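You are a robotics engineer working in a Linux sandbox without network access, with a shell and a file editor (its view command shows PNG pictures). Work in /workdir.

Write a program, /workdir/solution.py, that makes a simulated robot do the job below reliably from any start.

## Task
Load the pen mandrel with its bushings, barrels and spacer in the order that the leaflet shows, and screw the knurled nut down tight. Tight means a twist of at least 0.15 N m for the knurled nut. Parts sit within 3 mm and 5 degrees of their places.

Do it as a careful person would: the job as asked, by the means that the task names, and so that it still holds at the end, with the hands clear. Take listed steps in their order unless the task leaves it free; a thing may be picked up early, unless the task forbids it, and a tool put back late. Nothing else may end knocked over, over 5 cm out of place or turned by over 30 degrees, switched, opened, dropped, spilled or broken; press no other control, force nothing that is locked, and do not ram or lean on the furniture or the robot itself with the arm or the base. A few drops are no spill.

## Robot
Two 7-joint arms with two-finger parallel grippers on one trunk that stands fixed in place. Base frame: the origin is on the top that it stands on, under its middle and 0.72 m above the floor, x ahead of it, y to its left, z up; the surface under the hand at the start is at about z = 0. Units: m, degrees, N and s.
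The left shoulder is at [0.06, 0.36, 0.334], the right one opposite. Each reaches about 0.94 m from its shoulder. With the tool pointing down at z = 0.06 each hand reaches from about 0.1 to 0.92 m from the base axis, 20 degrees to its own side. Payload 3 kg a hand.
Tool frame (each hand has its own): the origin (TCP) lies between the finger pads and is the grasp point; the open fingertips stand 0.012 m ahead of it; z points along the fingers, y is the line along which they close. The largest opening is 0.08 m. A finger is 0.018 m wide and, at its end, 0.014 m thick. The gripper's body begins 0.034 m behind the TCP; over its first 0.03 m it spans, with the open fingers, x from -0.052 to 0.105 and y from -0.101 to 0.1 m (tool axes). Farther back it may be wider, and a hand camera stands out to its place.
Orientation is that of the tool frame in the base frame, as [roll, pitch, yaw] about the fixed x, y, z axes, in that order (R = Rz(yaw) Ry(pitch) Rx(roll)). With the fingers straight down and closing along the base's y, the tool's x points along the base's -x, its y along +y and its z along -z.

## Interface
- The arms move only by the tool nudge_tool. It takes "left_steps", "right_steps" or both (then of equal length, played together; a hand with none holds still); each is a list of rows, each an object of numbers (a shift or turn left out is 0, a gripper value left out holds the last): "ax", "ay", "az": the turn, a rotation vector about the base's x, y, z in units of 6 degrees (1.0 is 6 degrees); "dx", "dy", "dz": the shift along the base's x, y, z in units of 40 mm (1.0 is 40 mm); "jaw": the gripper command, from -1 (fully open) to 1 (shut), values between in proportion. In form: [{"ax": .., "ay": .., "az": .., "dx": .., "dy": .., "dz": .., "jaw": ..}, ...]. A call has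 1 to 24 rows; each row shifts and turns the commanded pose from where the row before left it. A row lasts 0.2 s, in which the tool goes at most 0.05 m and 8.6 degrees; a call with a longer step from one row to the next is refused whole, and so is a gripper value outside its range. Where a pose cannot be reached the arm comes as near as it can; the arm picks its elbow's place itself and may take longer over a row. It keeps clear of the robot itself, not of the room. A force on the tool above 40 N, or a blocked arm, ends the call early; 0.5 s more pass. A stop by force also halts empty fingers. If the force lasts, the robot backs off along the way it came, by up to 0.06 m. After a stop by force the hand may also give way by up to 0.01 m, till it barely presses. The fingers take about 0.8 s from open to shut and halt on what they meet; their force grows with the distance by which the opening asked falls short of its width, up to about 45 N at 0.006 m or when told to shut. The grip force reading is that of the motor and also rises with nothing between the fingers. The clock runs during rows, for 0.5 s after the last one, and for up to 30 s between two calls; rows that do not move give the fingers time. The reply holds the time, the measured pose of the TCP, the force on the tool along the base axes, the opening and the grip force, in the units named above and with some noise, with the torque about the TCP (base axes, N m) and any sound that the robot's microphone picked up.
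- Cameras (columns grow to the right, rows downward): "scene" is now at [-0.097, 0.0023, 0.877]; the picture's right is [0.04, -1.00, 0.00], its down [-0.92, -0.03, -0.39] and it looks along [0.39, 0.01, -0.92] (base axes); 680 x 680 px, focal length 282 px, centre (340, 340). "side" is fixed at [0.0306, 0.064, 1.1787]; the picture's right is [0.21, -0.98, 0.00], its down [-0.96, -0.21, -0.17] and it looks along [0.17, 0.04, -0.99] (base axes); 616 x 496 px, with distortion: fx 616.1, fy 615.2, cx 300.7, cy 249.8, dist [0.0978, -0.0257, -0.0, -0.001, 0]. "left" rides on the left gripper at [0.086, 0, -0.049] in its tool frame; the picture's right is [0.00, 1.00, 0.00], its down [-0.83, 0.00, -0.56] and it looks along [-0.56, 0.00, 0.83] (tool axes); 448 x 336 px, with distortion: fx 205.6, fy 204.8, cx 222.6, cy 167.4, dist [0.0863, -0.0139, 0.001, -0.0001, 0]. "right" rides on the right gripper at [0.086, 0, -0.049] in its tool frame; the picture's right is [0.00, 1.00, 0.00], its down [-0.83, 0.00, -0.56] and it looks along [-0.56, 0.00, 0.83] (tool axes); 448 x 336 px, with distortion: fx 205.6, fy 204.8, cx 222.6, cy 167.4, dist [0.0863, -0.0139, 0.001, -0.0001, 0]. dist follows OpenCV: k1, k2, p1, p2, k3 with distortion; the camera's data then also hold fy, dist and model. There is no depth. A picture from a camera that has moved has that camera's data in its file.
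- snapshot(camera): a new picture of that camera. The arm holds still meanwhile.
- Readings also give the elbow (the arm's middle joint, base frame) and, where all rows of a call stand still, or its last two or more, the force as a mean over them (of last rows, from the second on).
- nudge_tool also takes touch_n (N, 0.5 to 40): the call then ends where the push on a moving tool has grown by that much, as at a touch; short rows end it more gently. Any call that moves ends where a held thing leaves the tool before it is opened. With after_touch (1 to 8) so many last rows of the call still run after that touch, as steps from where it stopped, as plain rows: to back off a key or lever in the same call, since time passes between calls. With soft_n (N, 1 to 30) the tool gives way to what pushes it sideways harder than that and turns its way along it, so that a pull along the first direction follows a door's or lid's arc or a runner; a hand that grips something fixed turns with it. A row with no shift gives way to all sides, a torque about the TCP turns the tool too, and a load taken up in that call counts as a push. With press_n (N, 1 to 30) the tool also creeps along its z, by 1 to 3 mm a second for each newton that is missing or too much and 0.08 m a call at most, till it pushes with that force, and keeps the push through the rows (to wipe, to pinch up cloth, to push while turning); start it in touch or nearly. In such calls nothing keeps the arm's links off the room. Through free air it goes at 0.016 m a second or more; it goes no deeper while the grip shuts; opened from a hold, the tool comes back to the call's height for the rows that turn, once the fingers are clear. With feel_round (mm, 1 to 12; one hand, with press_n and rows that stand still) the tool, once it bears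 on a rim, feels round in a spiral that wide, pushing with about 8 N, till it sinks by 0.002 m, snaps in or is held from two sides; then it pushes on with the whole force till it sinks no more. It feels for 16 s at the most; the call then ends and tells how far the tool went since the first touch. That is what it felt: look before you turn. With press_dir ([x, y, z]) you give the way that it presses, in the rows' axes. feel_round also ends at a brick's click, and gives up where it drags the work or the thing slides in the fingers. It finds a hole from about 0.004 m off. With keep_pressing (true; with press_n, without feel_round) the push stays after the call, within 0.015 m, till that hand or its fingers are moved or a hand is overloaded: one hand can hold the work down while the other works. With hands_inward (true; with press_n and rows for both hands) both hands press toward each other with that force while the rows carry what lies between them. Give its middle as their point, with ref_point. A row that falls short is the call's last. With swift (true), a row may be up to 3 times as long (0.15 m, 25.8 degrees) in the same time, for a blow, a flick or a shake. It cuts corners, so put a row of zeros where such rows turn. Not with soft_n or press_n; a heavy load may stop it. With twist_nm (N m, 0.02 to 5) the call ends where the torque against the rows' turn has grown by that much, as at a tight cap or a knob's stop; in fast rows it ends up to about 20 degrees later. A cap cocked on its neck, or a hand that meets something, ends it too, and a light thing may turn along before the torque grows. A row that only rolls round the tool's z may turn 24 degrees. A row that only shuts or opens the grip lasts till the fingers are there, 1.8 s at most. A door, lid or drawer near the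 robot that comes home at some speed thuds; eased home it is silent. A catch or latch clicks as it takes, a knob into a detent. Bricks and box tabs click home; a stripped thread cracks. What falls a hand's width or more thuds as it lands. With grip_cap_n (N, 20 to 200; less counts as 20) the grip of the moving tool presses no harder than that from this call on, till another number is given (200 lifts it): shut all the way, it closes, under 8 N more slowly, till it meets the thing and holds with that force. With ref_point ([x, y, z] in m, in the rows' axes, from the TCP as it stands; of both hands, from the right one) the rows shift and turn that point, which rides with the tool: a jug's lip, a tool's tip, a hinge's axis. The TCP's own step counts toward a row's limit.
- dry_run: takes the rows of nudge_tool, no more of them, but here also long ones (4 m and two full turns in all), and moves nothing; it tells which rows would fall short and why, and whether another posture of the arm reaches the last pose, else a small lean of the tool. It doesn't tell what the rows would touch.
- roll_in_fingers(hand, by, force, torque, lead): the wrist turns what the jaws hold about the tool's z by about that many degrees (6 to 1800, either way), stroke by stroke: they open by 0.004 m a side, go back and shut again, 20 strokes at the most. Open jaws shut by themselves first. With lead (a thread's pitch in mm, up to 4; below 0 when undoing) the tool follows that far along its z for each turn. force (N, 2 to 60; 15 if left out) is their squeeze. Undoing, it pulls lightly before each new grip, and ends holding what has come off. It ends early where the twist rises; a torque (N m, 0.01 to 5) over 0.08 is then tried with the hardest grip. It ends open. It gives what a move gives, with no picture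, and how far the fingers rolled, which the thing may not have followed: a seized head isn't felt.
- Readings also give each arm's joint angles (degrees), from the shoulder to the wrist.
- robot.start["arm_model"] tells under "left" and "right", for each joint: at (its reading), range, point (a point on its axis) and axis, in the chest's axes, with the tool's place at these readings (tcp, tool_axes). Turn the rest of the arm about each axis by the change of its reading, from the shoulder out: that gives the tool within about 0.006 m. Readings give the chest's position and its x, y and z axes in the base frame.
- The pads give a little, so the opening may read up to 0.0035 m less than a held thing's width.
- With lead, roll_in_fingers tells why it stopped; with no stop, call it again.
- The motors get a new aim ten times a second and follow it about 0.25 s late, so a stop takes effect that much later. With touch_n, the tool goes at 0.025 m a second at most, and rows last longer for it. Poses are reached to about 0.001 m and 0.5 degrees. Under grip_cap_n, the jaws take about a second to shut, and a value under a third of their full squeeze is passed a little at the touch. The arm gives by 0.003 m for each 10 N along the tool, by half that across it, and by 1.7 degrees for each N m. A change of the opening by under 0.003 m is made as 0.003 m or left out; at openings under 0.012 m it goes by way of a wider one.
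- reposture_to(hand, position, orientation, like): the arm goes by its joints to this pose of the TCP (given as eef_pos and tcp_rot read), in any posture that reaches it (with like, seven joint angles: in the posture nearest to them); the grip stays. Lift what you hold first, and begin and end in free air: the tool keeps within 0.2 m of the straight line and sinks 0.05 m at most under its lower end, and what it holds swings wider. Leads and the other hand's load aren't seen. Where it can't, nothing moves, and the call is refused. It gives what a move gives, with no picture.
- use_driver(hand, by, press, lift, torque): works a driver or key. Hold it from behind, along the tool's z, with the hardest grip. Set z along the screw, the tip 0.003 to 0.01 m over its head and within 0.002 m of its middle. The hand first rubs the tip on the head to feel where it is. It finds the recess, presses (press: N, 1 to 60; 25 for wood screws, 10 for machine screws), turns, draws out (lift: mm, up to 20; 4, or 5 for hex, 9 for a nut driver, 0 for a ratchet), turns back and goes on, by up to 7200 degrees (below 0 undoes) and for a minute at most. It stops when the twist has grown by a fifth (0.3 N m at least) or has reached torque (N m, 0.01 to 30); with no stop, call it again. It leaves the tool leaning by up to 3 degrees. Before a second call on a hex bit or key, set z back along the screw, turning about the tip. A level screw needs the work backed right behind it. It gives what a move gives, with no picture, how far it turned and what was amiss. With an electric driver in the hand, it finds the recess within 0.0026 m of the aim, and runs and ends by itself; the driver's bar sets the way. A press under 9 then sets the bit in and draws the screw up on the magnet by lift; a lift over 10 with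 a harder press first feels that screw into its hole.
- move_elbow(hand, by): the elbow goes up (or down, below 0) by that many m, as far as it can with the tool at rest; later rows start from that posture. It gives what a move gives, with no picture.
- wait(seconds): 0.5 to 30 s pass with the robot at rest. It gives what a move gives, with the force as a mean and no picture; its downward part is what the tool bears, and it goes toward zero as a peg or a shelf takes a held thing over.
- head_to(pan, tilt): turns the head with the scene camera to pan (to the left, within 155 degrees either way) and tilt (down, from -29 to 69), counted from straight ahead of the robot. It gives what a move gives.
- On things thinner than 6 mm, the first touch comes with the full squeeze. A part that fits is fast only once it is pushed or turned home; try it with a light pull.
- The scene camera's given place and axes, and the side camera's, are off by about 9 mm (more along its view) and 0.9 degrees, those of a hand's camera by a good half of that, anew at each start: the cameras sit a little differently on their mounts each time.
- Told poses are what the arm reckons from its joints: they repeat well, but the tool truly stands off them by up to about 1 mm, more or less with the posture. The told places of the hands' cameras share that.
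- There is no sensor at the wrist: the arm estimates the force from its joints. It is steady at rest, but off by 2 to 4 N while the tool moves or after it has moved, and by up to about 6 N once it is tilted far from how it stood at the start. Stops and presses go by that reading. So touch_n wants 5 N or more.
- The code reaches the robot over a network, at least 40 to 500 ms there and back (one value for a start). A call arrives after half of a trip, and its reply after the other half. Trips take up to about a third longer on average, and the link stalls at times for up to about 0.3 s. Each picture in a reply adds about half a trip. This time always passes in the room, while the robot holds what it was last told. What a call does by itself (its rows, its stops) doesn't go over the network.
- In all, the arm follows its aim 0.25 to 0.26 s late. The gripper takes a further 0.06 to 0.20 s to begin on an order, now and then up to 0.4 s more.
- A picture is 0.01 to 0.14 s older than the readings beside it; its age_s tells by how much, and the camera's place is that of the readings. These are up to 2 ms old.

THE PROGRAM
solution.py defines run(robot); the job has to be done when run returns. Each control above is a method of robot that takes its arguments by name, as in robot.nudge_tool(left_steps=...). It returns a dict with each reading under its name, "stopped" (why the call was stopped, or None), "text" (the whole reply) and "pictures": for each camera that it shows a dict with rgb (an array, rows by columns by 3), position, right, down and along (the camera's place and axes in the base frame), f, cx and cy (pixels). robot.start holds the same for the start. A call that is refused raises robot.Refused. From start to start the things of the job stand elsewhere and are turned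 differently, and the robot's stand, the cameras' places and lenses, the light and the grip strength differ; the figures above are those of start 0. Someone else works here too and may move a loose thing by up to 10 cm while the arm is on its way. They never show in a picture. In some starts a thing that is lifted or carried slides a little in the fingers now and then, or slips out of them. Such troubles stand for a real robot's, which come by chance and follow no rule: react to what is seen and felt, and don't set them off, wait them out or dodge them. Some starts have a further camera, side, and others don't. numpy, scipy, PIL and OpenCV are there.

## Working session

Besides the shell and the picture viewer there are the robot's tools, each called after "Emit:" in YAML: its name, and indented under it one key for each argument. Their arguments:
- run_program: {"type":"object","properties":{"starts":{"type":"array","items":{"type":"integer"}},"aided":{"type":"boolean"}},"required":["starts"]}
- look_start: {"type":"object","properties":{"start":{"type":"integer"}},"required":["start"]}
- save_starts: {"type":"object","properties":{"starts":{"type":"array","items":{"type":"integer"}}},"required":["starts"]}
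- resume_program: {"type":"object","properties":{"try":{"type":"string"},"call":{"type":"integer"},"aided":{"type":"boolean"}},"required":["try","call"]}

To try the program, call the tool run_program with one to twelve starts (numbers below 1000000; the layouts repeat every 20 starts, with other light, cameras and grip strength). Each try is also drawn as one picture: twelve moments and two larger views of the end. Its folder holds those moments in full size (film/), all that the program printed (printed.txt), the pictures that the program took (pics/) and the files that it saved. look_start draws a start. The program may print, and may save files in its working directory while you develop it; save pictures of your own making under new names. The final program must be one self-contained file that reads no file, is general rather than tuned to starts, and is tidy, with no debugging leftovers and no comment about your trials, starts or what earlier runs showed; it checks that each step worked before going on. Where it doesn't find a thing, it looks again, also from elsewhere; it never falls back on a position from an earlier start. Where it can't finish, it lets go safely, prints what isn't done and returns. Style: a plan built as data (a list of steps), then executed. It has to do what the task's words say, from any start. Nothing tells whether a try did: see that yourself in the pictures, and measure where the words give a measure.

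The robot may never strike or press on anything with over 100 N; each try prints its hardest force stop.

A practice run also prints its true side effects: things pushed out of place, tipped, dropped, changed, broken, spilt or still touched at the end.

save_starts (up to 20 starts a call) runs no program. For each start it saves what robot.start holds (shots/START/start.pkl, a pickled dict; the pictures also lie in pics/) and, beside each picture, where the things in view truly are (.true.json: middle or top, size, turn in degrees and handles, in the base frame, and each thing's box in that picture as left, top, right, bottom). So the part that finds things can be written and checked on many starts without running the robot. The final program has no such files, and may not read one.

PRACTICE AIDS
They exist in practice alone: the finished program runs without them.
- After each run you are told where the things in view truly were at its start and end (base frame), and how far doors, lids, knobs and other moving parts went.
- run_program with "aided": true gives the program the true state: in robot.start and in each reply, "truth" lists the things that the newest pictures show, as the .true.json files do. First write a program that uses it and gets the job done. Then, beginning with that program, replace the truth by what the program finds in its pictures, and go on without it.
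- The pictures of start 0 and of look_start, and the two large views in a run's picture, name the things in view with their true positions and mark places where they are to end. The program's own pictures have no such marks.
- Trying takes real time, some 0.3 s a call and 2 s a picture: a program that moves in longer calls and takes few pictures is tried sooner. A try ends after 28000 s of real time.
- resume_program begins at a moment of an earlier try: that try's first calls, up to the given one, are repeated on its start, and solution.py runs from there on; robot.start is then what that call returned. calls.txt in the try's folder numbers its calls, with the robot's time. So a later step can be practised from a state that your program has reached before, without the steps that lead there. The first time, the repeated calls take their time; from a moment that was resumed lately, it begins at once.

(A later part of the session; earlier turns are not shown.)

```bash
cd /workdir && sed -n 880,1340p solution.py
```

```text
        self.parking = np.array([0.38, 0.50 * mirror, 0.38, 24 * mirror, 0])
        self.parked = np.array([-24, -38, 0, 147, 0, 71, 0], float)
        self.midway = np.array([0.33, 0.05 * mirror, TRAVEL_HEIGHT, -49 * mirror, 0])    # where detours lead
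        way = between(self.parking, self.midway, np.linspace(0, 1, 12), self.chain.shoulder)
        self.midway_posture = self.chain.track(self.parked, way)[0][-1]

    def reading(self, name):
        return np.array(self.link.readings[f"{self.side}_{name}"], float)

    @property
    def position(self):
        return self.reading("eef_pos")

    @property
    def axes(self):
        return Rotation.from_euler("xyz", self.reading("tcp_rot"), degrees=True).as_matrix()

    @property
    def joints(self):
        return self.reading("joint angles")

    @property
    def opening(self):
        return float(self.reading("gripper_width"))

    @property
    def twist(self):
        """The torque on the tool about the upright, anticlockwise from above."""
        return self.reading("torque")[2]

    @property
    def pose(self):
        return self.as_pose(self.position, self.axes)

    def as_pose(self, position, axes):
        x, y, z = axes.T
        yaw = self.last_yaw + wrap(np.degrees(np.arctan2(-y[0], y[1])) - self.last_yaw)
        return np.r_[position, yaw, np.degrees(np.arctan2(x[2], -z[2]))]

    def facing(self, points):
        """The heading from the shoulder to these points."""
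        outward = points[..., :2] - self.chain.shoulder[:2]
        return np.degrees(np.arctan2(outward[..., 1], outward[..., 0]))

    def strain(self, points):
        """How far these points lie off the distance from the shoulder at which the arm works best."""
        return np.abs(np.linalg.norm(points[..., :2] - self.chain.shoulder[:2], axis=-1) - 0.47)

    def gaps_along(self, way, obstacles):
        """The arm's clearance all along a way that leads straight from here through these poses."""
        poses = [between(start, goal, np.linspace(0, 1, 17)[1:]) for start, goal in zip([self.pose, *way], way)]
        postures = self.chain.track(self.joints, np.concatenate(poses))[0]
        return clearance(*self.chain.spheres(postures, self.opening), obstacles)

    def look(self):
        return View(self.link.call("snapshot", camera=self.side)["pictures"][self.side], self)

    def control(self, name, **arguments):
        """A control that moves this arm by itself."""
        reply = self.link.call(name, hand=self.side, **arguments)
        self.aim = self.position, self.axes
        return reply

    def play(self, positions, attitudes, **options):
        """Lead the tool through places and attitudes, a row each; tells why it was stopped, if it was."""
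        for first in range(0, len(positions), 22):
            places, axes = positions[first:first + 22], attitudes[first:first + 22]
            rows, reached = rows_along(np.vstack([self.aim[0], places]), np.concatenate([self.aim[1][None], axes]))
            stopped = self.link.call("nudge_tool", **{f"{self.side}_steps": rows + [{}]}, **options)["stopped"]
            self.last_yaw = self.pose[3]
            askew = np.degrees(Rotation.from_matrix(self.axes @ reached.T).magnitude())
            self.held_back = not stopped and (np.linalg.norm(self.position - places[-1]) > 0.006 or askew > 3)
            if stopped or self.held_back:
                self.aim = self.position, self.axes
                return stopped or "it fell short"
            self.aim = places[-1], reached
        return None

    def try_move(self, goal, pivot=None, pace=None, **options):
        start, pace = self.as_pose(*self.aim), pace or self.pace
        fine = between(start, goal, np.linspace(0, 1, 21), pivot)
        length = np.linalg.norm(np.diff(fine[:, :3], axis=0), axis=1).max() * 20
        count = int(max(length / pace, np.linalg.norm(fine[-1, 3:] - fine[0, 3:]) / 7)) + 1
        poses = between(start, goal, np.arange(1, count + 1) / count, pivot)
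        return self.play(poses[:, :3], tool_axes(poses), **options)

    def move(self, goal, pivot=None, pace=None, **options):
        stopped = self.try_move(goal, pivot, pace, **options)
        if stopped:
            raise Trouble(f"the {self.side} hand did not get where it was sent: {stopped}")

    def shift(self, steps, **options):
        """Shift the tool from its aim by these steps, a row each."""
        return self.play(self.aim[0] + np.cumsum(steps, axis=0), np.tile(self.aim[1], (len(steps), 1, 1)), **options)

    def sink(self, by, pace=0.01, **options):
        """Straight down, or up for a value below 0."""
        count, line = int(abs(by) / pace) + 1, self.aim[0][:2]
        stopped = self.shift([-by / count * UP] * count, **options)
        if stopped and "touch_n" in options:        # a touch leaves the aim on the line
            self.aim = np.r_[line, self.aim[0][2]], self.aim[1]
        return stopped

    def set_opening(self, opening):
        rows = [{"jaw": float(1 - opening / 0.04)}]
        for _ in range(3):
            if not self.link.call("nudge_tool", **{f"{self.side}_steps": rows})["stopped"]:
                return
            self.aim = self.position, self.axes

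    def swivel(self, posture):
        """Change the posture in small steps, so that the tool hardly stirs."""
        start, (position, axes) = self.joints, self.aim
        place = dict(position=position.tolist(),
                     orientation=Rotation.from_matrix(axes).as_euler("xyz", degrees=True).tolist())
        count = int(np.ceil((np.abs(posture - start).max() - 4) / 25))
        for step in range(1, count + 1):
            like = start + (posture - start) * step / count
            self.held_back = True
            stopped = self.control("reposture_to", like=like.tolist(), **place)["stopped"]
            if stopped:
                raise Trouble(f"the {self.side} arm could not change its posture: {stopped}")
            self.aim, self.held_back = (position, axes), False

    def travel(self, hover, posture):
        """Across to a hover pose, swinging round the shoulder, and into a posture."""
        self.trail.append([self.pose, self.joints, None])
        self.move(hover, self.chain.shoulder)
        if np.linalg.norm(self.position - hover[:3]) > 0.002:
            self.aim = self.position, self.axes
        self.trail[-1][2] = self.joints
        self.swivel(posture)

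    def retrace(self):
        """Undo the last travel."""
        pose, posture, arrival = self.trail[-1]
        if arrival is not None:
            with suppress(Trouble):
                self.swivel(arrival)
        self.move(pose, self.chain.shoulder)
        self.trail.pop()
        self.swivel(posture)


# ------------------------------------------------------------------------------------------
# Grasps
# ------------------------------------------------------------------------------------------

def lowest_tcp(tilt):
    """The height of the TCP over a surface at which the fingertips just clear it."""
    return FINGERTIP * np.cos(np.radians(tilt)) + 0.009 * np.abs(np.sin(np.radians(tilt))) + 0.0015


@dataclass
class Grasps:
    """Ways to take a part that is this wide between the pads: the hand's poses, the tilt at which each
    would put it down or on the rod, and whether it is fit for the rod."""
    span: float
    opening: float
    poses: np.ndarray
    merits: np.ndarray
    tilts: np.ndarray
    for_rod: np.ndarray


CRAMPED_TILTS = np.arange(-45, 66, 5.0)
MERE_MOVE = -35         # the merit of a grasp that leaves a fallen part lying


def combinations(*choices):
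    return [values.ravel() for values in np.meshgrid(*choices)]


def grasps_at(part, span, opening, places, yaw, tilt, merits, put, for_rod):
    """The grasps at these places, with the fingertips clear of the floor and the palm clear of the part."""
    heights = np.maximum(places[:, 2], part.floor + lowest_tcp(tilt) + 0.004 * (part.floor > 0.01))
    poses, palm = np.c_[places[:, :2], heights, yaw, tilt], gripper_spheres(opening, 1)[6:28]
    centres = poses[:, None, :3] + palm[:, :3] @ np.swapaxes(tool_axes(poses), -1, -2)
    clear = (distance(centres, [part.obstacle]) - palm[:, 3]).min(1) > 0.002
    return Grasps(span, opening, poses[clear], (merits - 0.12 * np.abs(tilt))[clear], put[clear], for_rod[clear])


def side_grasps(part, cramped):
    """Grasps across a part's bore at any tilt, and many more for a cramped place. On a fallen part,
    those that can stand it up again are preferred."""
    kind, lying = part.kind, part.lean == 90
    if lying or kind.square:
        faces = part.yaw + np.arange(-540, 541, 180 if lying else 90)
        skews = np.arange(-32, 33, 8) if cramped else (0, -12, 12)
    else:
        faces, skews = np.arange(-360, 360, 7.5 if cramped else 10.0), (0,)
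    leeway = kind.height / 2 if lying else 0.012 if kind.square else 0.007      # how far off its middle it still holds
    face, skew, tilt, aside = combinations(faces, skews, CRAMPED_TILTS if cramped else np.arange(-40, 61, 10.0),
                                           np.linspace(-1, 1, 7 if kind.square else 5) if cramped else (0,))

    lean = part.lean * (np.cos(np.radians(face - part.yaw)) if lying else 1)
    choices = np.stack([tilt - lean + turns * (360 if kind.hub else 180) for turns in (-1, 0, 1)])
    limited = np.clip(choices, np.minimum(tilt, -40 if kind.square else -30), np.maximum(tilt, 50))
    best = np.abs(choices - limited).argmin(0)[None]
    upright, put = np.take_along_axis(choices, best, 0)[0], np.take_along_axis(limited, best, 0)[0]
    useful = (np.abs(upright - put) <= 11) | ((part.lean == 180) & (np.abs(put - tilt) >= 80))

    offset, lift = aside * leeway, kind.square * (kind.height / 2 - 0.008)
    if lying and kind.square:       # a barrel is stood up by the end that is to be its top
        top = np.sign(tilt - put)
        offset, lift = offset if cramped else 0.010 * top * useful, 0
        useful &= offset * top > 0.005
        aside = np.maximum(np.abs(offset) - 0.010, 0) / (leeway - 0.010)
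    for_rod = useful & (np.abs(upright - put) < 1) & (np.abs(skew) < 20) & (np.abs(put) < 55) & (np.abs(aside) < 0.7)
    if kind.hub:
        for_rod &= (tilt == 0) & (aside == 0)
    return grasps_at(part, kind.width, kind.width * (1.32 if kind.square else 1) + 0.012,
                     part.centre + heading(face) * offset[:, None] + lift * UP, face + skew, tilt,
                     -0.3 * np.abs(skew) - 14 * aside ** 2 + MERE_MOVE * ~useful, np.where(useful, put, tilt), for_rod)


def end_grasps(part):
    """Grasps on the ends of a fallen part, to move it from where its sides can't be got at."""
    kind = part.kind
    face, skew, tilt, aside = combinations(part.yaw + np.arange(-450, 451, 180), np.arange(-30, 31, 7.5), CRAMPED_TILTS,
                                           np.linspace(-1, 1, 5))
    return grasps_at(part, kind.height, np.hypot(kind.height, kind.width) + 0.008,
                     part.centre + heading(face) * aside[:, None] * kind.width / 2, face + skew, tilt,
                     -0.3 * np.abs(skew) - 14 * aside ** 2 + MERE_MOVE, tilt, np.zeros(len(tilt), bool))


def grasps_on(part):
    """Sets of grasps on a part, the plainest first."""
    yield side_grasps(part, cramped=False)
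    yield side_grasps(part, cramped=True)
    if part.lean == 90:
        yield end_grasps(part)


@dataclass
class Take:
    """How a part is to be taken, and at which tilt it then goes on the rod or the bench."""
    part: Part
    arm: Arm
    reach: Reach
    span: float
    opening: float
    tilt: float
    for_rod: bool


class Hold:
    """A part as it sits in an arm's fingers: its centre and axes in the tool frame."""

    def __init__(self, arm, part):
        self.arm, self.kind, self.span = arm, part.kind, arm.opening
        self.centre = (part.centre - arm.position) @ arm.axes * [1, 0, 1]
        self.axes = arm.axes.T @ part.axes
        if part.kind.square or part.lean == 90:
            flat = np.abs(self.axes[1]).argmax()    # the pads bring one of its axes into line
            line = self.axes[:, flat] * np.sign(self.axes[1, flat])
            self.axes = Rotation.align_vectors([[0, 1, 0]], [line])[0].as_matrix() @ self.axes

    @property
    def lost(self):
        return self.arm.opening < min(self.kind.width, self.kind.height) / 2

    @property
    def tip(self):
        """The middle of the part's lower end."""
        bore = self.arm.axes @ self.axes[:, 2]
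        return self.arm.position + self.arm.axes @ self.centre - np.sign(bore[2]) * bore * self.kind.height / 2

    def resting(self, spot, yaw, tilt):
        """The hand's pose at which the part touches the bench at this spot."""
        pose = np.array([*spot, yaw, tilt])
        centre, axes = tool_axes(pose) @ self.centre, tool_axes(pose) @ self.axes
        pose[:2] -= centre[:2]
        pose[2] = max(self.kind.underside(axes[:, 2]) - centre[2], lowest_tcp(tilt) - 0.0005)
        return pose

    def let_fall(self, pose):
        """The part as it would come to rest on the bench from this pose of the hand."""
        centre, axes = pose[:3] + tool_axes(pose) @ self.centre, tool_axes(pose) @ self.axes
        lean = 90 * round(np.degrees(np.arccos(np.clip(axes[2, 2], -1, 1))) / 90)
        ahead = axes[:, 2 if lean == 90 else 0]
        centre[2] = (self.kind.width if lean == 90 else self.kind.height) / 2
        yaw = np.degrees(np.arctan2(ahead[1], ahead[0]))
        return Part(self.kind, centre, yaw, lean if lean == 90 or self.kind.hub else 0)

    def check(self):
        """Feel whether the part is still there, and look how far it has slid down in the fingers."""
        if self.lost:
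            raise Trouble(f"the {self.kind.name} has slipped out")
        view = self.arm.look().study([], self.arm.bench)
        slides = np.arange(9) * 0.001
        centres = view.tcp + view.tool @ self.centre - np.outer(slides, UP)
        scores = likeness(self.kind, centres, np.tile(view.tool @ self.axes, (9, 1, 1)), [view], 0.0007) - 15 * slides
        if scores.max() > scores[:2].max() + 0.1:
            self.centre = (centres[scores.argmax()] - view.tcp) @ view.tool


# ------------------------------------------------------------------------------------------
# The job
# ------------------------------------------------------------------------------------------

ORDER = (STEEL, WALNUT, BRASS, MAPLE, STEEL, SPACER, NUT)       # as the leaflet shows it
LOWEST_AT_ROD = 0.160                                           # lower down, the rod meets the palm
NEAR_LOOKS = ((0.15, 0.0), (0.35, 0.0), (0.35, 0.25), (0.18, 0.20))     # on the left, and mirrored
FAR_LOOKS = ((0.30, 0.45), (0.52, 0.42), (0.52, 0.20), (0.0, 0.16), (0.30, 0.65), (0.08, 0.58))
BENCH_GRID = grid([0.27, 0], [0.40, 0.75], 0.002, 0.01)         # where parts are sought
NUT_START = ROD_TOP - 0.002                                     # where the nut meets the thread
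NUT_GRIP = 0.195                                                # the pads cover the nut all its way down
STROKE = -35.0 * np.arange(1, 8)                                # the stops of one stroke on the nut
BARREL_DRAG = 2.0                                               # how far the nut turns the barrels as it tightens
TIGHT = 0.15                                                    # N m
OUTLINE_CONTRAST = 0.13                                         # a part shows more, the bare rod less
PECKS = [(0, 0)] + [(radius * np.cos(angle), radius * np.sin(angle)) for radius, count in ((0.0013, 6), (0.0026, 12))
                    for angle in np.arange(count) * 2 * np.pi / count]


class Job:
    def __init__(self, robot):
        self.link = Link(robot)
        self.arms = [Arm(self.link, "left"), Arm(self.link, "right")]
        self.loader = None      # the arm that works at the rod
        self.at_rod = False     # whether a part has been brought over the rod and may be on it
        self.foot = None        # [x, y, yaw] of the mandrel
        self.leaflet = None     # [x, y, yaw] of the leaflet's lower edge
        self.parts = []         # the loose parts
        self.loaded = []        # the kinds on the rod, from below
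        self.held = None        # the part in the fingers
        self.thread_left = 0.0  # how far the nut may still be from its seat
        self.views = []         # the views from which the cameras were calibrated
        self.aimed = None       # the arm and the pose of the reach under way
        self.failed = []        # the reaches that did not work

    # -- getting about ---------------------------------------------------------------------

    @property
    def rod(self):
        return self.foot * [1, 1, 0]

    @property
    def seat(self):
        return COLLAR_TOP + sum(kind.height for kind in self.loaded)

    def other(self, arm):
        return self.arms[arm is self.arms[0]]

    def mandrel(self, loaded):
        """The foot, the rod and the parts on it, as obstacles."""
        axes, seat = turn(UP, self.foot[2]), COLLAR_TOP
        shapes = [box(self.rod + FOOT[2] / 2 * UP, FOOT, axes),
                  capsule(self.rod, self.rod + (COLLAR_TOP - 0.008) * UP, 0.009),
                  capsule(self.rod, self.rod + (ROD_TOP - 0.003) * UP, 0.004)]
        for kind in loaded:
            shapes.append(box(self.rod + (seat + kind.height / 2) * UP, [kind.width, kind.width, kind.height], axes))
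            seat += kind.height
        return shapes

    def room(self, arm):
        """What this arm must keep clear of, but for the mandrel and the parts; the other arm is parked."""
        other = self.other(arm)
        return (CAMERA_POST + WALL_AND_SHELF + arm.chain.stand() + other.chain.stand()
                + other.chain.body(other.parked) + [leaflet_obstacle(self.leaflet)])

    def obstacles(self, arm, but=None, loaded=None):
        parts = [part.obstacle for part in self.parts if part is not but]
        return self.room(arm) + self.mandrel(loaded or self.loaded) + parts

    def plan(self, arm, poses, merits, opening, obstacles, detour=True, least=LEAST_CLEARANCE):
        """The best reach of an arm to one of these poses, directly or by a detour."""
        twist = np.abs(poses[:, 3] - arm.facing(poses))
        merits = merits - 0.01 * twist
        for failed_arm, pose in self.failed:
            merits = merits - 12 * (failed_arm is arm) * (np.abs(poses - pose) < [0.02, 0.02, 0.02, 25, 15]).all(1)
        usable = np.flatnonzero(twist < 205)
        poses, obstacles = poses[usable], obstacles + self.arms[0].chain.keep_out() + self.arms[1].chain.keep_out()
        hovers, room = ways_down(poses, gripper_spheres(opening, arm.chain.mirror), obstacles, least)
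        task = poses, hovers, room, merits[usable], opening, obstacles, least
        reaches = find_reaches(arm.chain, arm.joints, arm.pose, *task)[:1]
        if detour and not (reaches and reaches[0].merit > -10):
            reaches += [replace(reach, merit=reach.merit - 3, detour=True)
                        for reach in find_reaches(arm.chain, arm.midway_posture, arm.midway, *task)]
        best = max(reaches, key=lambda reach: reach.merit, default=None)
        return best and replace(best, choice=usable[best.choice])

    def go(self, arm, reach):
        """Bring an arm to a reach's hover pose, with the other arm out of the way."""
        self.park(self.other(arm))
        if reach.detour:
            self.withdraw(arm, arm.midway, arm.midway_posture)
        self.aimed = arm, reach.pose
        arm.travel(reach.hover, reach.posture)
        if np.abs(arm.joints - reach.posture).max() > 15:
            raise Trouble(f"the {arm.side} arm did not take the planned posture")

    def check_way(self, arm, way, obstacles, least=0.0):
        if arm.gaps_along(way, obstacles).min() < least:
            raise Trouble(f"the {arm.side} hand's way is not free")

    def rise(self, arm):
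        """Bring a hand up from wherever it has stopped: straight off the rod, else by the freest slant.
        Where the robot holds it back from itself, it gives way towards the open."""
        for _ in range(4):
            pose = arm.pose
            if np.linalg.norm((pose[:3] - self.rod)[:2]) < 0.03 and pose[2] < TRAVEL_HEIGHT - 0.015:
                goals = [hover_over(pose)]
            else:
                way = (arm.midway - pose) * [1, 1, 0, 0, 0]
                goals = hovers_over(pose) + arm.held_back * way * 0.03 / max(np.linalg.norm(way), 0.03)
            obstacles = self.obstacles(arm)
            if not arm.try_move(max(goals, key=lambda goal: np.minimum(arm.gaps_along([goal], obstacles), 0.01).sum())):
                return
        raise Trouble(f"the {arm.side} hand is stuck")

    def withdraw(self, arm, pose, posture):
        """Bring an arm to a pose in the open, if need be by the way that it came."""
        while arm.trail and not self.plan(arm, pose[None], 0, arm.opening, self.obstacles(arm), detour=False):
            arm.retrace()
        arm.travel(pose, posture)

    def park(self, arm):
        if arm.trail:
            self.withdraw(arm, arm.parking, arm.parked)
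            arm.trail.clear()

    def park_both(self):
        for arm in self.arms:
            arm.travel(arm.parking, arm.parked)
            arm.trail.clear()

    # -- finding things --------------------------------------------------------------------

    def find_mandrel(self):
        for pan, tilt in ((0, 65), (20, 60), (-20, 60)):
            self.link.call("head_to", pan=pan, tilt=tilt)
            view = View(self.link.call("snapshot", camera="scene")["pictures"]["scene"])
            self.foot, self.leaflet = find_foot(view), find_leaflet([view])
            if self.foot is not None and self.leaflet is not None:
                self.loader = min(self.arms, key=lambda arm: arm.strain(self.rod))
                return
        raise Trouble("the mandrel or the leaflet is not to be seen")

    def calibrate(self):
        """See the foot from several sides with each hand; this gives the cameras' mounts and the rod's place."""
        self.views = []
        for arm in (self.other(self.loader), self.loader):
            facing, views = arm.facing(self.rod), []
            for side, opening in ((-110, 0.08), (-20, 0.05), (70, 0.03), (160, 0.05)):
                poses = np.array([[*(self.rod + heading(facing) * out)[:2], TRAVEL_HEIGHT, facing + side + off, tilt]
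                                  for out in (0, 0.04, 0.08) for off in range(-30, 31, 10) for tilt in (0, 10)])
                merits = (-100 * np.linalg.norm(poses[:, :2] - self.rod[:2], axis=1)
                          - 0.1 * np.abs(poses[:, 3] - facing - side) - 0.2 * poses[:, 4])
                reach = self.plan(arm, poses, merits, 0.08, grown(self.obstacles(arm), 0.015))
                if reach:
                    self.go(arm, reach)
                    arm.set_opening(opening)
                    views.append(arm.look())
            self.fit_mount(arm, views)
            views += self.scan(arm, NEAR_LOOKS)
            self.fit_mount(arm, views)
            self.views += [(arm, view) for view in views]

    def fit_mount(self, arm, views):
```

```bash
cd /workdir && sed -n 1340,1800p solution.py
```

```text
    def fit_mount(self, arm, views):
        """Fit an arm's camera to its views, and take the places of the foot and the leaflet from them."""
        fit = fit_camera(views, self.foot) if views else None
        if fit is None:
            raise Trouble(f"the {arm.side} hand's camera does not show the mandrel's foot well")
        arm.mount, self.foot = fit
        views = [view.remount(arm.mount) for view in views] + [view for _, view in self.views]
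        leaflet = find_leaflet(views, self.leaflet, (0.006, 0.008, 2), (8, 13, 5))
        self.leaflet = self.leaflet if leaflet is None else leaflet

    def study(self, arm, view):
        arm.bench = view.study(self.room(arm) + self.mandrel(self.loaded), arm.bench).bench
        return view

    def look(self, arm):
        return self.study(arm, arm.look())

    def scan(self, arm, points):
        """Views of these points on the bench, mirrored to the arm's side, as far as it can give them."""
        views = []
        for x, y in points:
            poses = np.array([[x, y * arm.chain.mirror, 0, yaw, tilt]
                              for yaw in range(-240, 241, 30) for tilt in (30, 20, 10, 0)], float)
            camera, along = tool_axes(poses) @ arm.camera_place, tool_axes(poses) @ arm.camera_axes[:, 2]
            poses[:, :3] += along * ((TRAVEL_HEIGHT + camera[:, 2:]) / along[:, 2:]) - camera
            reach = self.plan(arm, poses, 0.1 * poses[:, 4], 0.08, self.obstacles(arm))
            if reach:
                self.go(arm, reach)
                arm.set_opening(0.08)
                views.append(self.look(arm))
        return views

    def missing(self):
        """The kinds of the loose parts whose places are not known."""
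        return list((Counter(ORDER[len(self.loaded):]) - Counter(part.kind for part in self.parts)).elements())

    def update(self, views):
        """Bring the list of loose parts up to date with these views."""
        self.parts = find_parts(views, BENCH_GRID, ORDER[len(self.loaded):], self.parts)

    def look_closer(self, sightings):
        """Seek what is missing close beside the known parts, and on the mandrel's foot."""
        mandrel, foot_grid = self.mandrel(self.loaded), grid(self.rod, FOOT[:2] / 2, 0.002, FOOT[2] + 0.01)
        for points, masked in ((BENCH_GRID, mandrel), (foot_grid, mandrel[1:])):
            if self.missing():
                for arm, view in sightings:
                    view.study(self.room(arm) + masked + [part.obstacle for part in self.parts], arm.bench)
                self.parts += find_parts([view for _, view in sightings], points, self.missing(), [])
        for arm, view in sightings:
            self.study(arm, view)

    def find_all(self):
        self.update([self.study(arm, view) for arm, view in self.views])
        self.look_closer(self.views)
        self.seek(lambda: not self.missing())

    def seek(self, found):
        """Look over the bench, ever farther afield, till what is sought is found."""
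        sightings = []
        first = self.aimed[0] if self.aimed else self.loader
        second = self.other(first)
        for arm, points in ((first, NEAR_LOOKS), (second, NEAR_LOOKS), (second, FAR_LOOKS), (first, FAR_LOOKS)):
            if found():
                return
            sightings += [(arm, view) for view in self.scan(arm, points)]
            self.update([view for _, view in sightings])
            self.look_closer(sightings)
        if not found():
            raise Trouble(f"not to be seen: {', '.join(kind.name for kind in self.missing())}")

    def inspect(self, part):
        """Look at a part afresh, with each hand."""
        x, y = part.centre[:2]
        views = [view for arm in self.arms for view in self.scan(arm, [(x, y * arm.chain.mirror)])]
        self.parts.remove(part)
        self.update(views)

    def follow(self, part, views):
        """The part as these views show it, if the last of them shows that it is still there."""
        self.update(views if fit_part(part, views[-1:], 0.006).score > LEAST_SCORE else views[-1:])
        for seen in self.parts:
            if seen.kind is part.kind and seen.lean == part.lean and np.linalg.norm(seen.centre - part.centre) < 0.007:
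                if part.lean != 90 or abs(wrap(seen.yaw - part.yaw, 360 if part.kind.hub else 180)) < 30:
                    return seen
        raise Trouble(f"the {part.kind.name} is not as it was last seen")

    # -- handling parts --------------------------------------------------------------------

    def best_take(self, part, for_rod, loaded=None, least=LEAST_CLEARANCE):
        """The best way for either hand to take a part, if there is one; the rod is loaded as it is or as told."""
        best = None
        for grasps in grasps_on(part):
            for arm in (self.loader, self.other(self.loader)):
                fit = grasps.for_rod & for_rod & (arm is self.loader)
                merits = grasps.merits - 12 * (for_rod & ~fit) - 3 * (arm is not self.loader)
                if best is None or best.reach.merit < merits.max():
                    obstacles = self.obstacles(arm, part, loaded)
                    reach = self.plan(arm, grasps.poses, merits, grasps.opening, obstacles, least=least)
                    if reach and (best is None or reach.merit > best.reach.merit):
                        best = Take(part, arm, reach, grasps.span, grasps.opening,
                                    grasps.tilts[reach.choice], fit[reach.choice])
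            if best and best.reach.merit > -16 - 10 * for_rod:
                break
        return best

    def pick(self, take):
        """Take a part, looking at it on the way down, and lift it."""
        part, arm, reach, opening = take.part, take.arm, take.reach, take.opening
        self.go(arm, reach)
        arm.set_opening(opening)
        pose, views = reach.pose.copy(), []
        for gap in (0.09, 0.035, 0):
            views.append(self.look(arm))
            seen = self.follow(part, views)
            pose[:2] += (seen.centre - part.centre)[:2]
            pose[3] += wrap(seen.yaw - part.yaw, 90) if part.kind.square or part.lean == 90 else 0
            part = seen
            halt = reach.above(pose, max(2 * part.centre[2] - part.floor - pose[2], 0) + gap) if gap else pose
            self.check_way(arm, [halt, pose], self.obstacles(arm, part), min(reach.clearance - LEAST_CLEARANCE, 0))
            guard = dict(touch_n=12) if reach.clearance < 0.012 or not gap else {}
            arm.move(halt, pace=None if gap else 0.01, **guard)
        arm.set_opening(0)
        self.parts.remove(part)
        if abs(arm.opening - take.span + 0.001) > (0.008 if part.lean == 90 and not take.for_rod else 0.002):
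            arm.set_opening(opening)
            raise Trouble(f"what the fingers shut on is not the {part.kind.name}")
        self.held, arm.pace = Hold(arm, part), CARRYING_PACE
        arm.move(reach.above(pose, TRAVEL_HEIGHT - pose[2]))

    def free_spots(self, arm):
        """Places on the bench with much room round them, from which the loading hand can take a part."""
        spots = grid([0.29, self.rod[1] / 2], [0.16, 0.3], 0.02).reshape(-1, 3)
        tall = self.room(self.loader) + self.mandrel(ORDER)
        gap = np.min([distance(spots + height * UP, tall) for height in (0.02, 0.06, 0.11, 0.2)], axis=0)
        gap = np.minimum(gap, distance(spots + 0.01 * UP, [part.obstacle for part in self.parts]) * 1.8)
        merit = np.minimum(gap, 0.13) - 0.05 * np.linalg.norm(spots - self.rod, axis=1)
        for worker in {arm, self.loader}:
            merit -= np.maximum(worker.strain(spots) - 0.08, 0) + 0.02 * worker.strain(spots)
        chosen = []
        for _ in range(20):
            spot = spots[merit.argmax()]
            merit[np.linalg.norm(spots - spot, axis=1) < 0.045] = -np.inf
            poses = np.array([[*spot[:2], lowest_tcp(0), yaw, 0] for yaw in range(-240, 241, 20)])
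            reach = self.plan(self.loader, poses, 0, 0.04, self.obstacles(self.loader, loaded=ORDER))
            chosen += [spot] if reach and reach.merit > -8 else []
            if len(chosen) == 4:
                break
        return chosen

    def choose_spot(self, tilt):
        """A free spot for what the hand holds and the reach to it, at this tilt or else at a smaller one.
        A part that will not stand upright there has to lie so that it is good to take again."""
        hold, arm = self.held, self.held.arm
        spots, yaws = self.free_spots(arm), np.arange(-330, 331, 15.0)
        poses = np.reshape([hold.resting(spot, yaw, tilt) for spot in spots for yaw in yaws], (-1, 5))
        merits, choices = -3.0 * np.repeat(np.arange(len(spots)), len(yaws)), []
        for _ in range(5):
            reach = self.plan(arm, poses, merits, hold.span + FINGER_ROOM, grown(self.obstacles(arm), 0.005))
            if reach is None:
                break
            part = hold.let_fall(reach.pose)
            again = self.best_take(part, False) if part.lean else None
            merit = reach.merit + (again.reach.merit if again else -100)
            choices.append((merit, spots[reach.choice // len(yaws)], reach))
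            if not part.lean or (again and again.reach.merit > -27):
                break
            merits = merits - 30 * (np.abs(wrap(poses[:, 3] - reach.pose[3])) < 35)
        if not choices and abs(tilt) > 15:
            return self.choose_spot(tilt - 8 * np.sign(tilt))
        if not choices:
            raise Trouble(f"there is no free spot for the {hold.kind.name}")
        return max(choices, key=lambda choice: choice[0])[1:]

    def put_down(self, tilt):
        """Put what the hand holds on a free spot, with the tool at this tilt."""
        hold, arm = self.held, self.held.arm
        spot, reach = self.choose_spot(tilt)
        self.go(arm, reach)
        arm.move(reach.above(reach.pose, 0.035))
        hold.check()
        pose = hold.resting(spot, *reach.pose[3:])
        arm.try_move(pose, pace=0.005, touch_n=8)
        self.let_go()
        self.parts.append(hold.let_fall(pose))
        arm.move(reach.above(pose, 0.06), pace=0.02)
        views = [self.look(arm)]
        arm.move(reach.hover)
        self.update(views + [self.look(arm)])

    def let_go(self):
        self.held.arm.set_opening(self.held.span + FINGER_ROOM)
        self.held.arm.pace, self.held = EMPTY_PACE, None

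    def make_room(self):
        """Move parts away from the rod that would be hard to take once it is loaded."""
        for kind in KINDS:
            stack = ORDER[:len(ORDER) - 1 - ORDER[::-1].index(kind)]
            near = [part for part in self.parts
                    if part.kind is kind and np.linalg.norm((part.centre - self.rod)[:2]) < 0.11]
            for part in near[:1] if len(near) < 2 else near[1:]:
                later = self.best_take(part, False, stack)
                if later is None or later.reach.merit < -16:
                    now = self.best_take(part, False)
                    if now and (later is None or now.reach.merit > later.reach.merit + 4):
                        self.pick(now)
                        self.put_down(now.tilt)

    def next_take(self, kind):
        """How to take a part of this kind; else how to move one that is in its way; else how to squeeze in."""
        parts = [part for part in self.parts if part.kind is kind]
        neighbours = [other for other in self.parts if other not in parts
                      and any(np.linalg.norm(other.centre - part.centre) < 0.13 for part in parts)]
        for choices, least in ((parts, LEAST_CLEARANCE), (neighbours, LEAST_CLEARANCE), (parts, -0.001)):
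            takes = [self.best_take(part, part in parts, least=least) for part in choices]
            if any(takes):
                return max(filter(None, takes), key=lambda take: take.reach.merit)
        self.inspect(parts[0])
        raise Trouble(f"neither hand reaches the {kind.name}")

    def fetch(self, kind):
        """Bring a part of this kind over the rod, upright in the loading hand."""
        for _ in range(5):
            self.seek(lambda: any(part.kind is kind for part in self.parts))
            take = self.next_take(kind)
            self.pick(take)
            if take.for_rod and self.carry_to_rod(take.tilt):
                return
            self.put_down(take.tilt)
        raise Trouble(f"the {kind.name} could not be brought within reach")

    # -- at the rod ------------------------------------------------------------------------

    def reach_for_rod(self, yaw_step, tilt=0, centre=(0, 0, 0)):
        """A reach that brings this point of the loading tool on to the rod, if there is one."""
        arm, yaws = self.loader, self.foot[2] + BARREL_DRAG + np.arange(-360, 361, yaw_step)
        poses = np.array([[*self.rod[:2], LOWEST_AT_ROD, yaw, tilt] for yaw in yaws])
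        poses[:, :2] -= (tool_axes(poses) @ centre)[:, :2]
        return self.plan(arm, poses, -0.03 * np.abs(yaws - arm.facing(self.rod)), 0.04, self.room(arm))

    def carry_to_rod(self, tilt):
        """Carry the held part over the rod, a barrel square with the foot; tells whether there was a way."""
        self.held.check()
        reach = self.reach_for_rod(90 if self.held.kind.square else 15, tilt, self.held.centre)
        if reach:
            self.at_rod = True
            self.go(self.loader, reach)
            self.held.check()
        return bool(reach)

    def aim_at_rod(self, target):
        """Bring the held part's lower end just over the rod's top; coming from above takes up the joints' play."""
        for _ in range(4):
            miss = (target - self.held.tip) * [1, 1, 0]
            drop = self.held.tip[2] - (ROD_TOP + 0.004)
            if np.linalg.norm(miss) < 0.0003 and abs(drop) < 0.0015:
                break
            lift = max(0.010 - drop, 0.0)
            stopped = self.loader.shift([lift * UP] + [miss / 2] * 2 + [-(lift + drop) / 4 * UP] * 4, touch_n=12)
            if stopped:
                raise Trouble(f"the {self.held.kind.name} did not get over the rod: {stopped}")

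    def thread_on(self):
        """Feel the held part on to the rod."""
        for offset in PECKS:
            self.aim_at_rod(self.rod + turn(UP, self.loader.pose[3])[:, :2] @ offset)
            self.loader.sink(0.018, pace=0.002, touch_n=10)
            if self.held.tip[2] < ROD_TOP - 0.011:
                return
            self.held.check()
        raise Trouble(f"the {self.held.kind.name} does not go on to the rod")

    def is_on_rod(self, kind, height):
        """Look from the side, and in doubt from other sides, whether a part sits on the rod at this height."""
        arm, contrasts = self.loader, []
        yaws = arm.facing(self.rod) + np.arange(-195, 196, 15)
        level = max(height + kind.height / 2 + 0.05, 0.11)
        poses = np.array([[*(self.rod - 0.08 * heading(yaw))[:2], level, yaw, 0] for yaw in yaws])
        merits = -0.03 * np.abs(yaws - yaws.mean())
        for _ in range(3):
            reach = self.plan(arm, poses, merits, 0.08, self.obstacles(arm, loaded=self.loaded + [kind]))
            if reach is None:
                raise Trouble("there is no room to look at the rod")
            merits = merits - 20 * (np.abs(wrap(yaws - reach.pose[3])) < 40)
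            self.go(arm, reach)
            arm.set_opening(0.08)
            arm.move(reach.pose)
            contrasts.append(outline_on_rod(self.look(arm), kind, self.rod + height * UP))
            arm.move(reach.hover)
            if abs(np.mean(contrasts) - OUTLINE_CONTRAST) > 0.05:
                break
        return np.mean(contrasts) > OUTLINE_CONTRAST

    def load(self, kind):
        """Put a part on the rod, unless it has slid on to it already, and see that it has gone down to its seat."""
        arm = self.loader
        if not (self.at_rod and self.is_on_rod(kind, self.seat)):
            self.at_rod = False
            self.fetch(kind)
            self.thread_on()
            arm.sink(min(self.held.tip[2] - self.seat - 0.001, arm.position[2] - LOWEST_AT_ROD), pace=0.005, touch_n=12)
            self.let_go()
            arm.sink(arm.position[2] - TRAVEL_HEIGHT, pace=0.03)
            if not self.is_on_rod(kind, self.seat):
                raise Trouble(f"the {kind.name} is not in its seat")
        self.loaded.append(kind)
        self.at_rod = False

    # -- the nut ---------------------------------------------------------------------------

    def wind_back(self, height):
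        """Turn the loading hand back over the rod, till a stroke lies in the middle of its wrist's range."""
        arm = self.loader
        sense = np.sign(arm.chain.forward(arm.joints)[3][6, 2])
        yaw = arm.pose[3] + sense * (arm.chain.limits[6].mean() - arm.joints[6]) - STROKE[-1] / 2
        pose = np.r_[self.rod[:2], height, yaw, 0]
        self.check_way(arm, [pose], self.room(arm))
        arm.move(pose)

    def stroke(self):
        """Turn the gripped nut clockwise down the rod; gives the twist that was felt against it at each stop."""
        arm, twists = self.loader, []
        offset, yaw = arm.aim[0] - self.rod, arm.pose[3]
        self.check_way(arm, [arm.pose + [0, 0, 0, STROKE[-1], 0]], self.room(arm))
        for angle in STROKE:
            arm.move(np.r_[self.rod + turn(UP, angle) @ offset + PITCH * angle / 360 * UP, yaw + angle, 0])
            twists.append(arm.twist)
        self.thread_left += PITCH * STROKE[-1] / 360
        return twists

    def start_nut(self):
        """Press the nut lightly on the rod, turn it, and try with a light pull whether the thread has caught."""
        arm, self.thread_left = self.loader, ROD_TOP - self.seat
        if self.at_rod and self.is_on_rod(NUT, NUT_START):
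            return
        self.at_rod = False
        self.fetch(NUT)
        self.wind_back(TRAVEL_HEIGHT)
        self.held.check()
        self.aim_at_rod(self.rod)
        arm.sink(0.018, pace=0.002, touch_n=8)
        arm.sink(0.001)
        self.stroke()
        height = arm.position[2]
        arm.sink(-0.004)
        if self.held.lost or arm.position[2] > height + 0.0015:
            raise Trouble("the nut has not caught the thread")
        arm.sink(0.003)
        self.let_go()
        arm.sink(arm.position[2] - TRAVEL_HEIGHT, pace=0.03)

    def tighten(self):
        """Run the nut down stroke by stroke under the hardest grip, till it is tight, and see that it is home.

        A single reading of the twist is rough, so each stop is averaged over the last four strokes."""
        arm, twists, idle, felt = self.loader, [], [], 0.0
        reach = self.reach_for_rod(15)
        if reach is None:
            raise Trouble("there is no way to the nut")
        self.go(arm, reach)
        arm.set_opening(NUT.width + FINGER_ROOM)
        self.wind_back(TRAVEL_HEIGHT)
        while self.thread_left > 0 or len(twists) < 4 or felt < TIGHT:
            if len(twists) == 18:
                raise Trouble("the nut does not get tight")
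            self.wind_back(NUT_GRIP)
            idle.append(arm.twist)
            arm.set_opening(0)
            if abs(arm.opening - NUT.width + 0.001) > 0.002:
                raise Trouble("what the fingers shut on is not the nut")
            twists.append(self.stroke())
            arm.set_opening(NUT.width + FINGER_ROOM)
            idle.append(arm.twist)
            felt = np.mean(twists[-4:], axis=0).max() - np.mean(idle)
        height = nut_height(arm.look().study([], arm.bench), self.rod)
        arm.sink(arm.position[2] - TRAVEL_HEIGHT, pace=0.03)
        if height is None or not -0.005 < height - self.seat < 0.002:
            raise Trouble("the nut is not down on the spacer")
        print(f"The nut is down on the spacer and withstands a twist of {felt:.2f} N m.")
        self.loaded.append(NUT)
        self.at_rod = False

    # -- troubles and the end --------------------------------------------------------------

    def recover(self):
        """Get the hands up and empty after a trouble, and look what has become of things."""
        arm = self.aimed[0] if self.aimed else None
        if arm is None:
            return
        self.link.call("wait", seconds=2)
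        if self.held and self.held.lost:
            self.let_go()
        elif not self.held:
            self.failed.append(self.aimed)
            if arm.reading("finger_force") > 5:
                arm.set_opening(min(arm.opening + 0.014, 0.08))
        self.rise(arm)
        if self.held:
            self.put_down(arm.pose[4])
        elif arm.bench is not None:
            self.update([self.look(arm)])

    def clear_away(self):
        for arm in self.arms:
            self.park(arm)

    def give_up(self):
        """Put down what is held, at worst right below the hand, and take the hands away."""
        with suppress(Exception):
            self.recover()
        with suppress(Exception):
            if self.held:
                arm = self.held.arm
                arm.sink(arm.position[2] - FINGERTIP, touch_n=8)
                self.let_go()
                arm.sink(arm.position[2] - TRAVEL_HEIGHT)
            self.clear_away()


@dataclass(frozen=True)
class Step:
    title: str
    action: object
    arguments: tuple = ()
    attempts: int = 4


PLAN = [
    Step("park the arms", Job.park_both),
    Step("find the mandrel and the leaflet", Job.find_mandrel),
    Step("calibrate the hands' cameras", Job.calibrate),
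    Step("find the parts", Job.find_all),
    Step("make room round the rod", Job.make_room, attempts=30),
    *[Step(f"load the {kind.name}", Job.load, (kind,), attempts=30) for kind in ORDER[:-1]],
    Step("start the nut on the thread", Job.start_nut, attempts=30),
    Step("screw the nut down tight", Job.tighten, attempts=3),
    Step("take the hands clear", Job.clear_away),
]


def carry_out(job, step):
    """Try a step till it has worked; tells whether it did."""
    for attempt in range(step.attempts):
        try:
            if attempt:
                job.recover()
            step.action(job, *step.arguments)
            return True
        except Exception as trouble:
            print(f"Could not {step.title}: {trouble}.")
    return False


def run(robot):
    job = Job(robot)
    for index, step in enumerate(PLAN):
        if not carry_out(job, step):
            job.give_up()
            print("Not done:", "; ".join(step.title for step in PLAN[index:]) + ".")
            return
    print("The mandrel is loaded and the nut is tight.")
```

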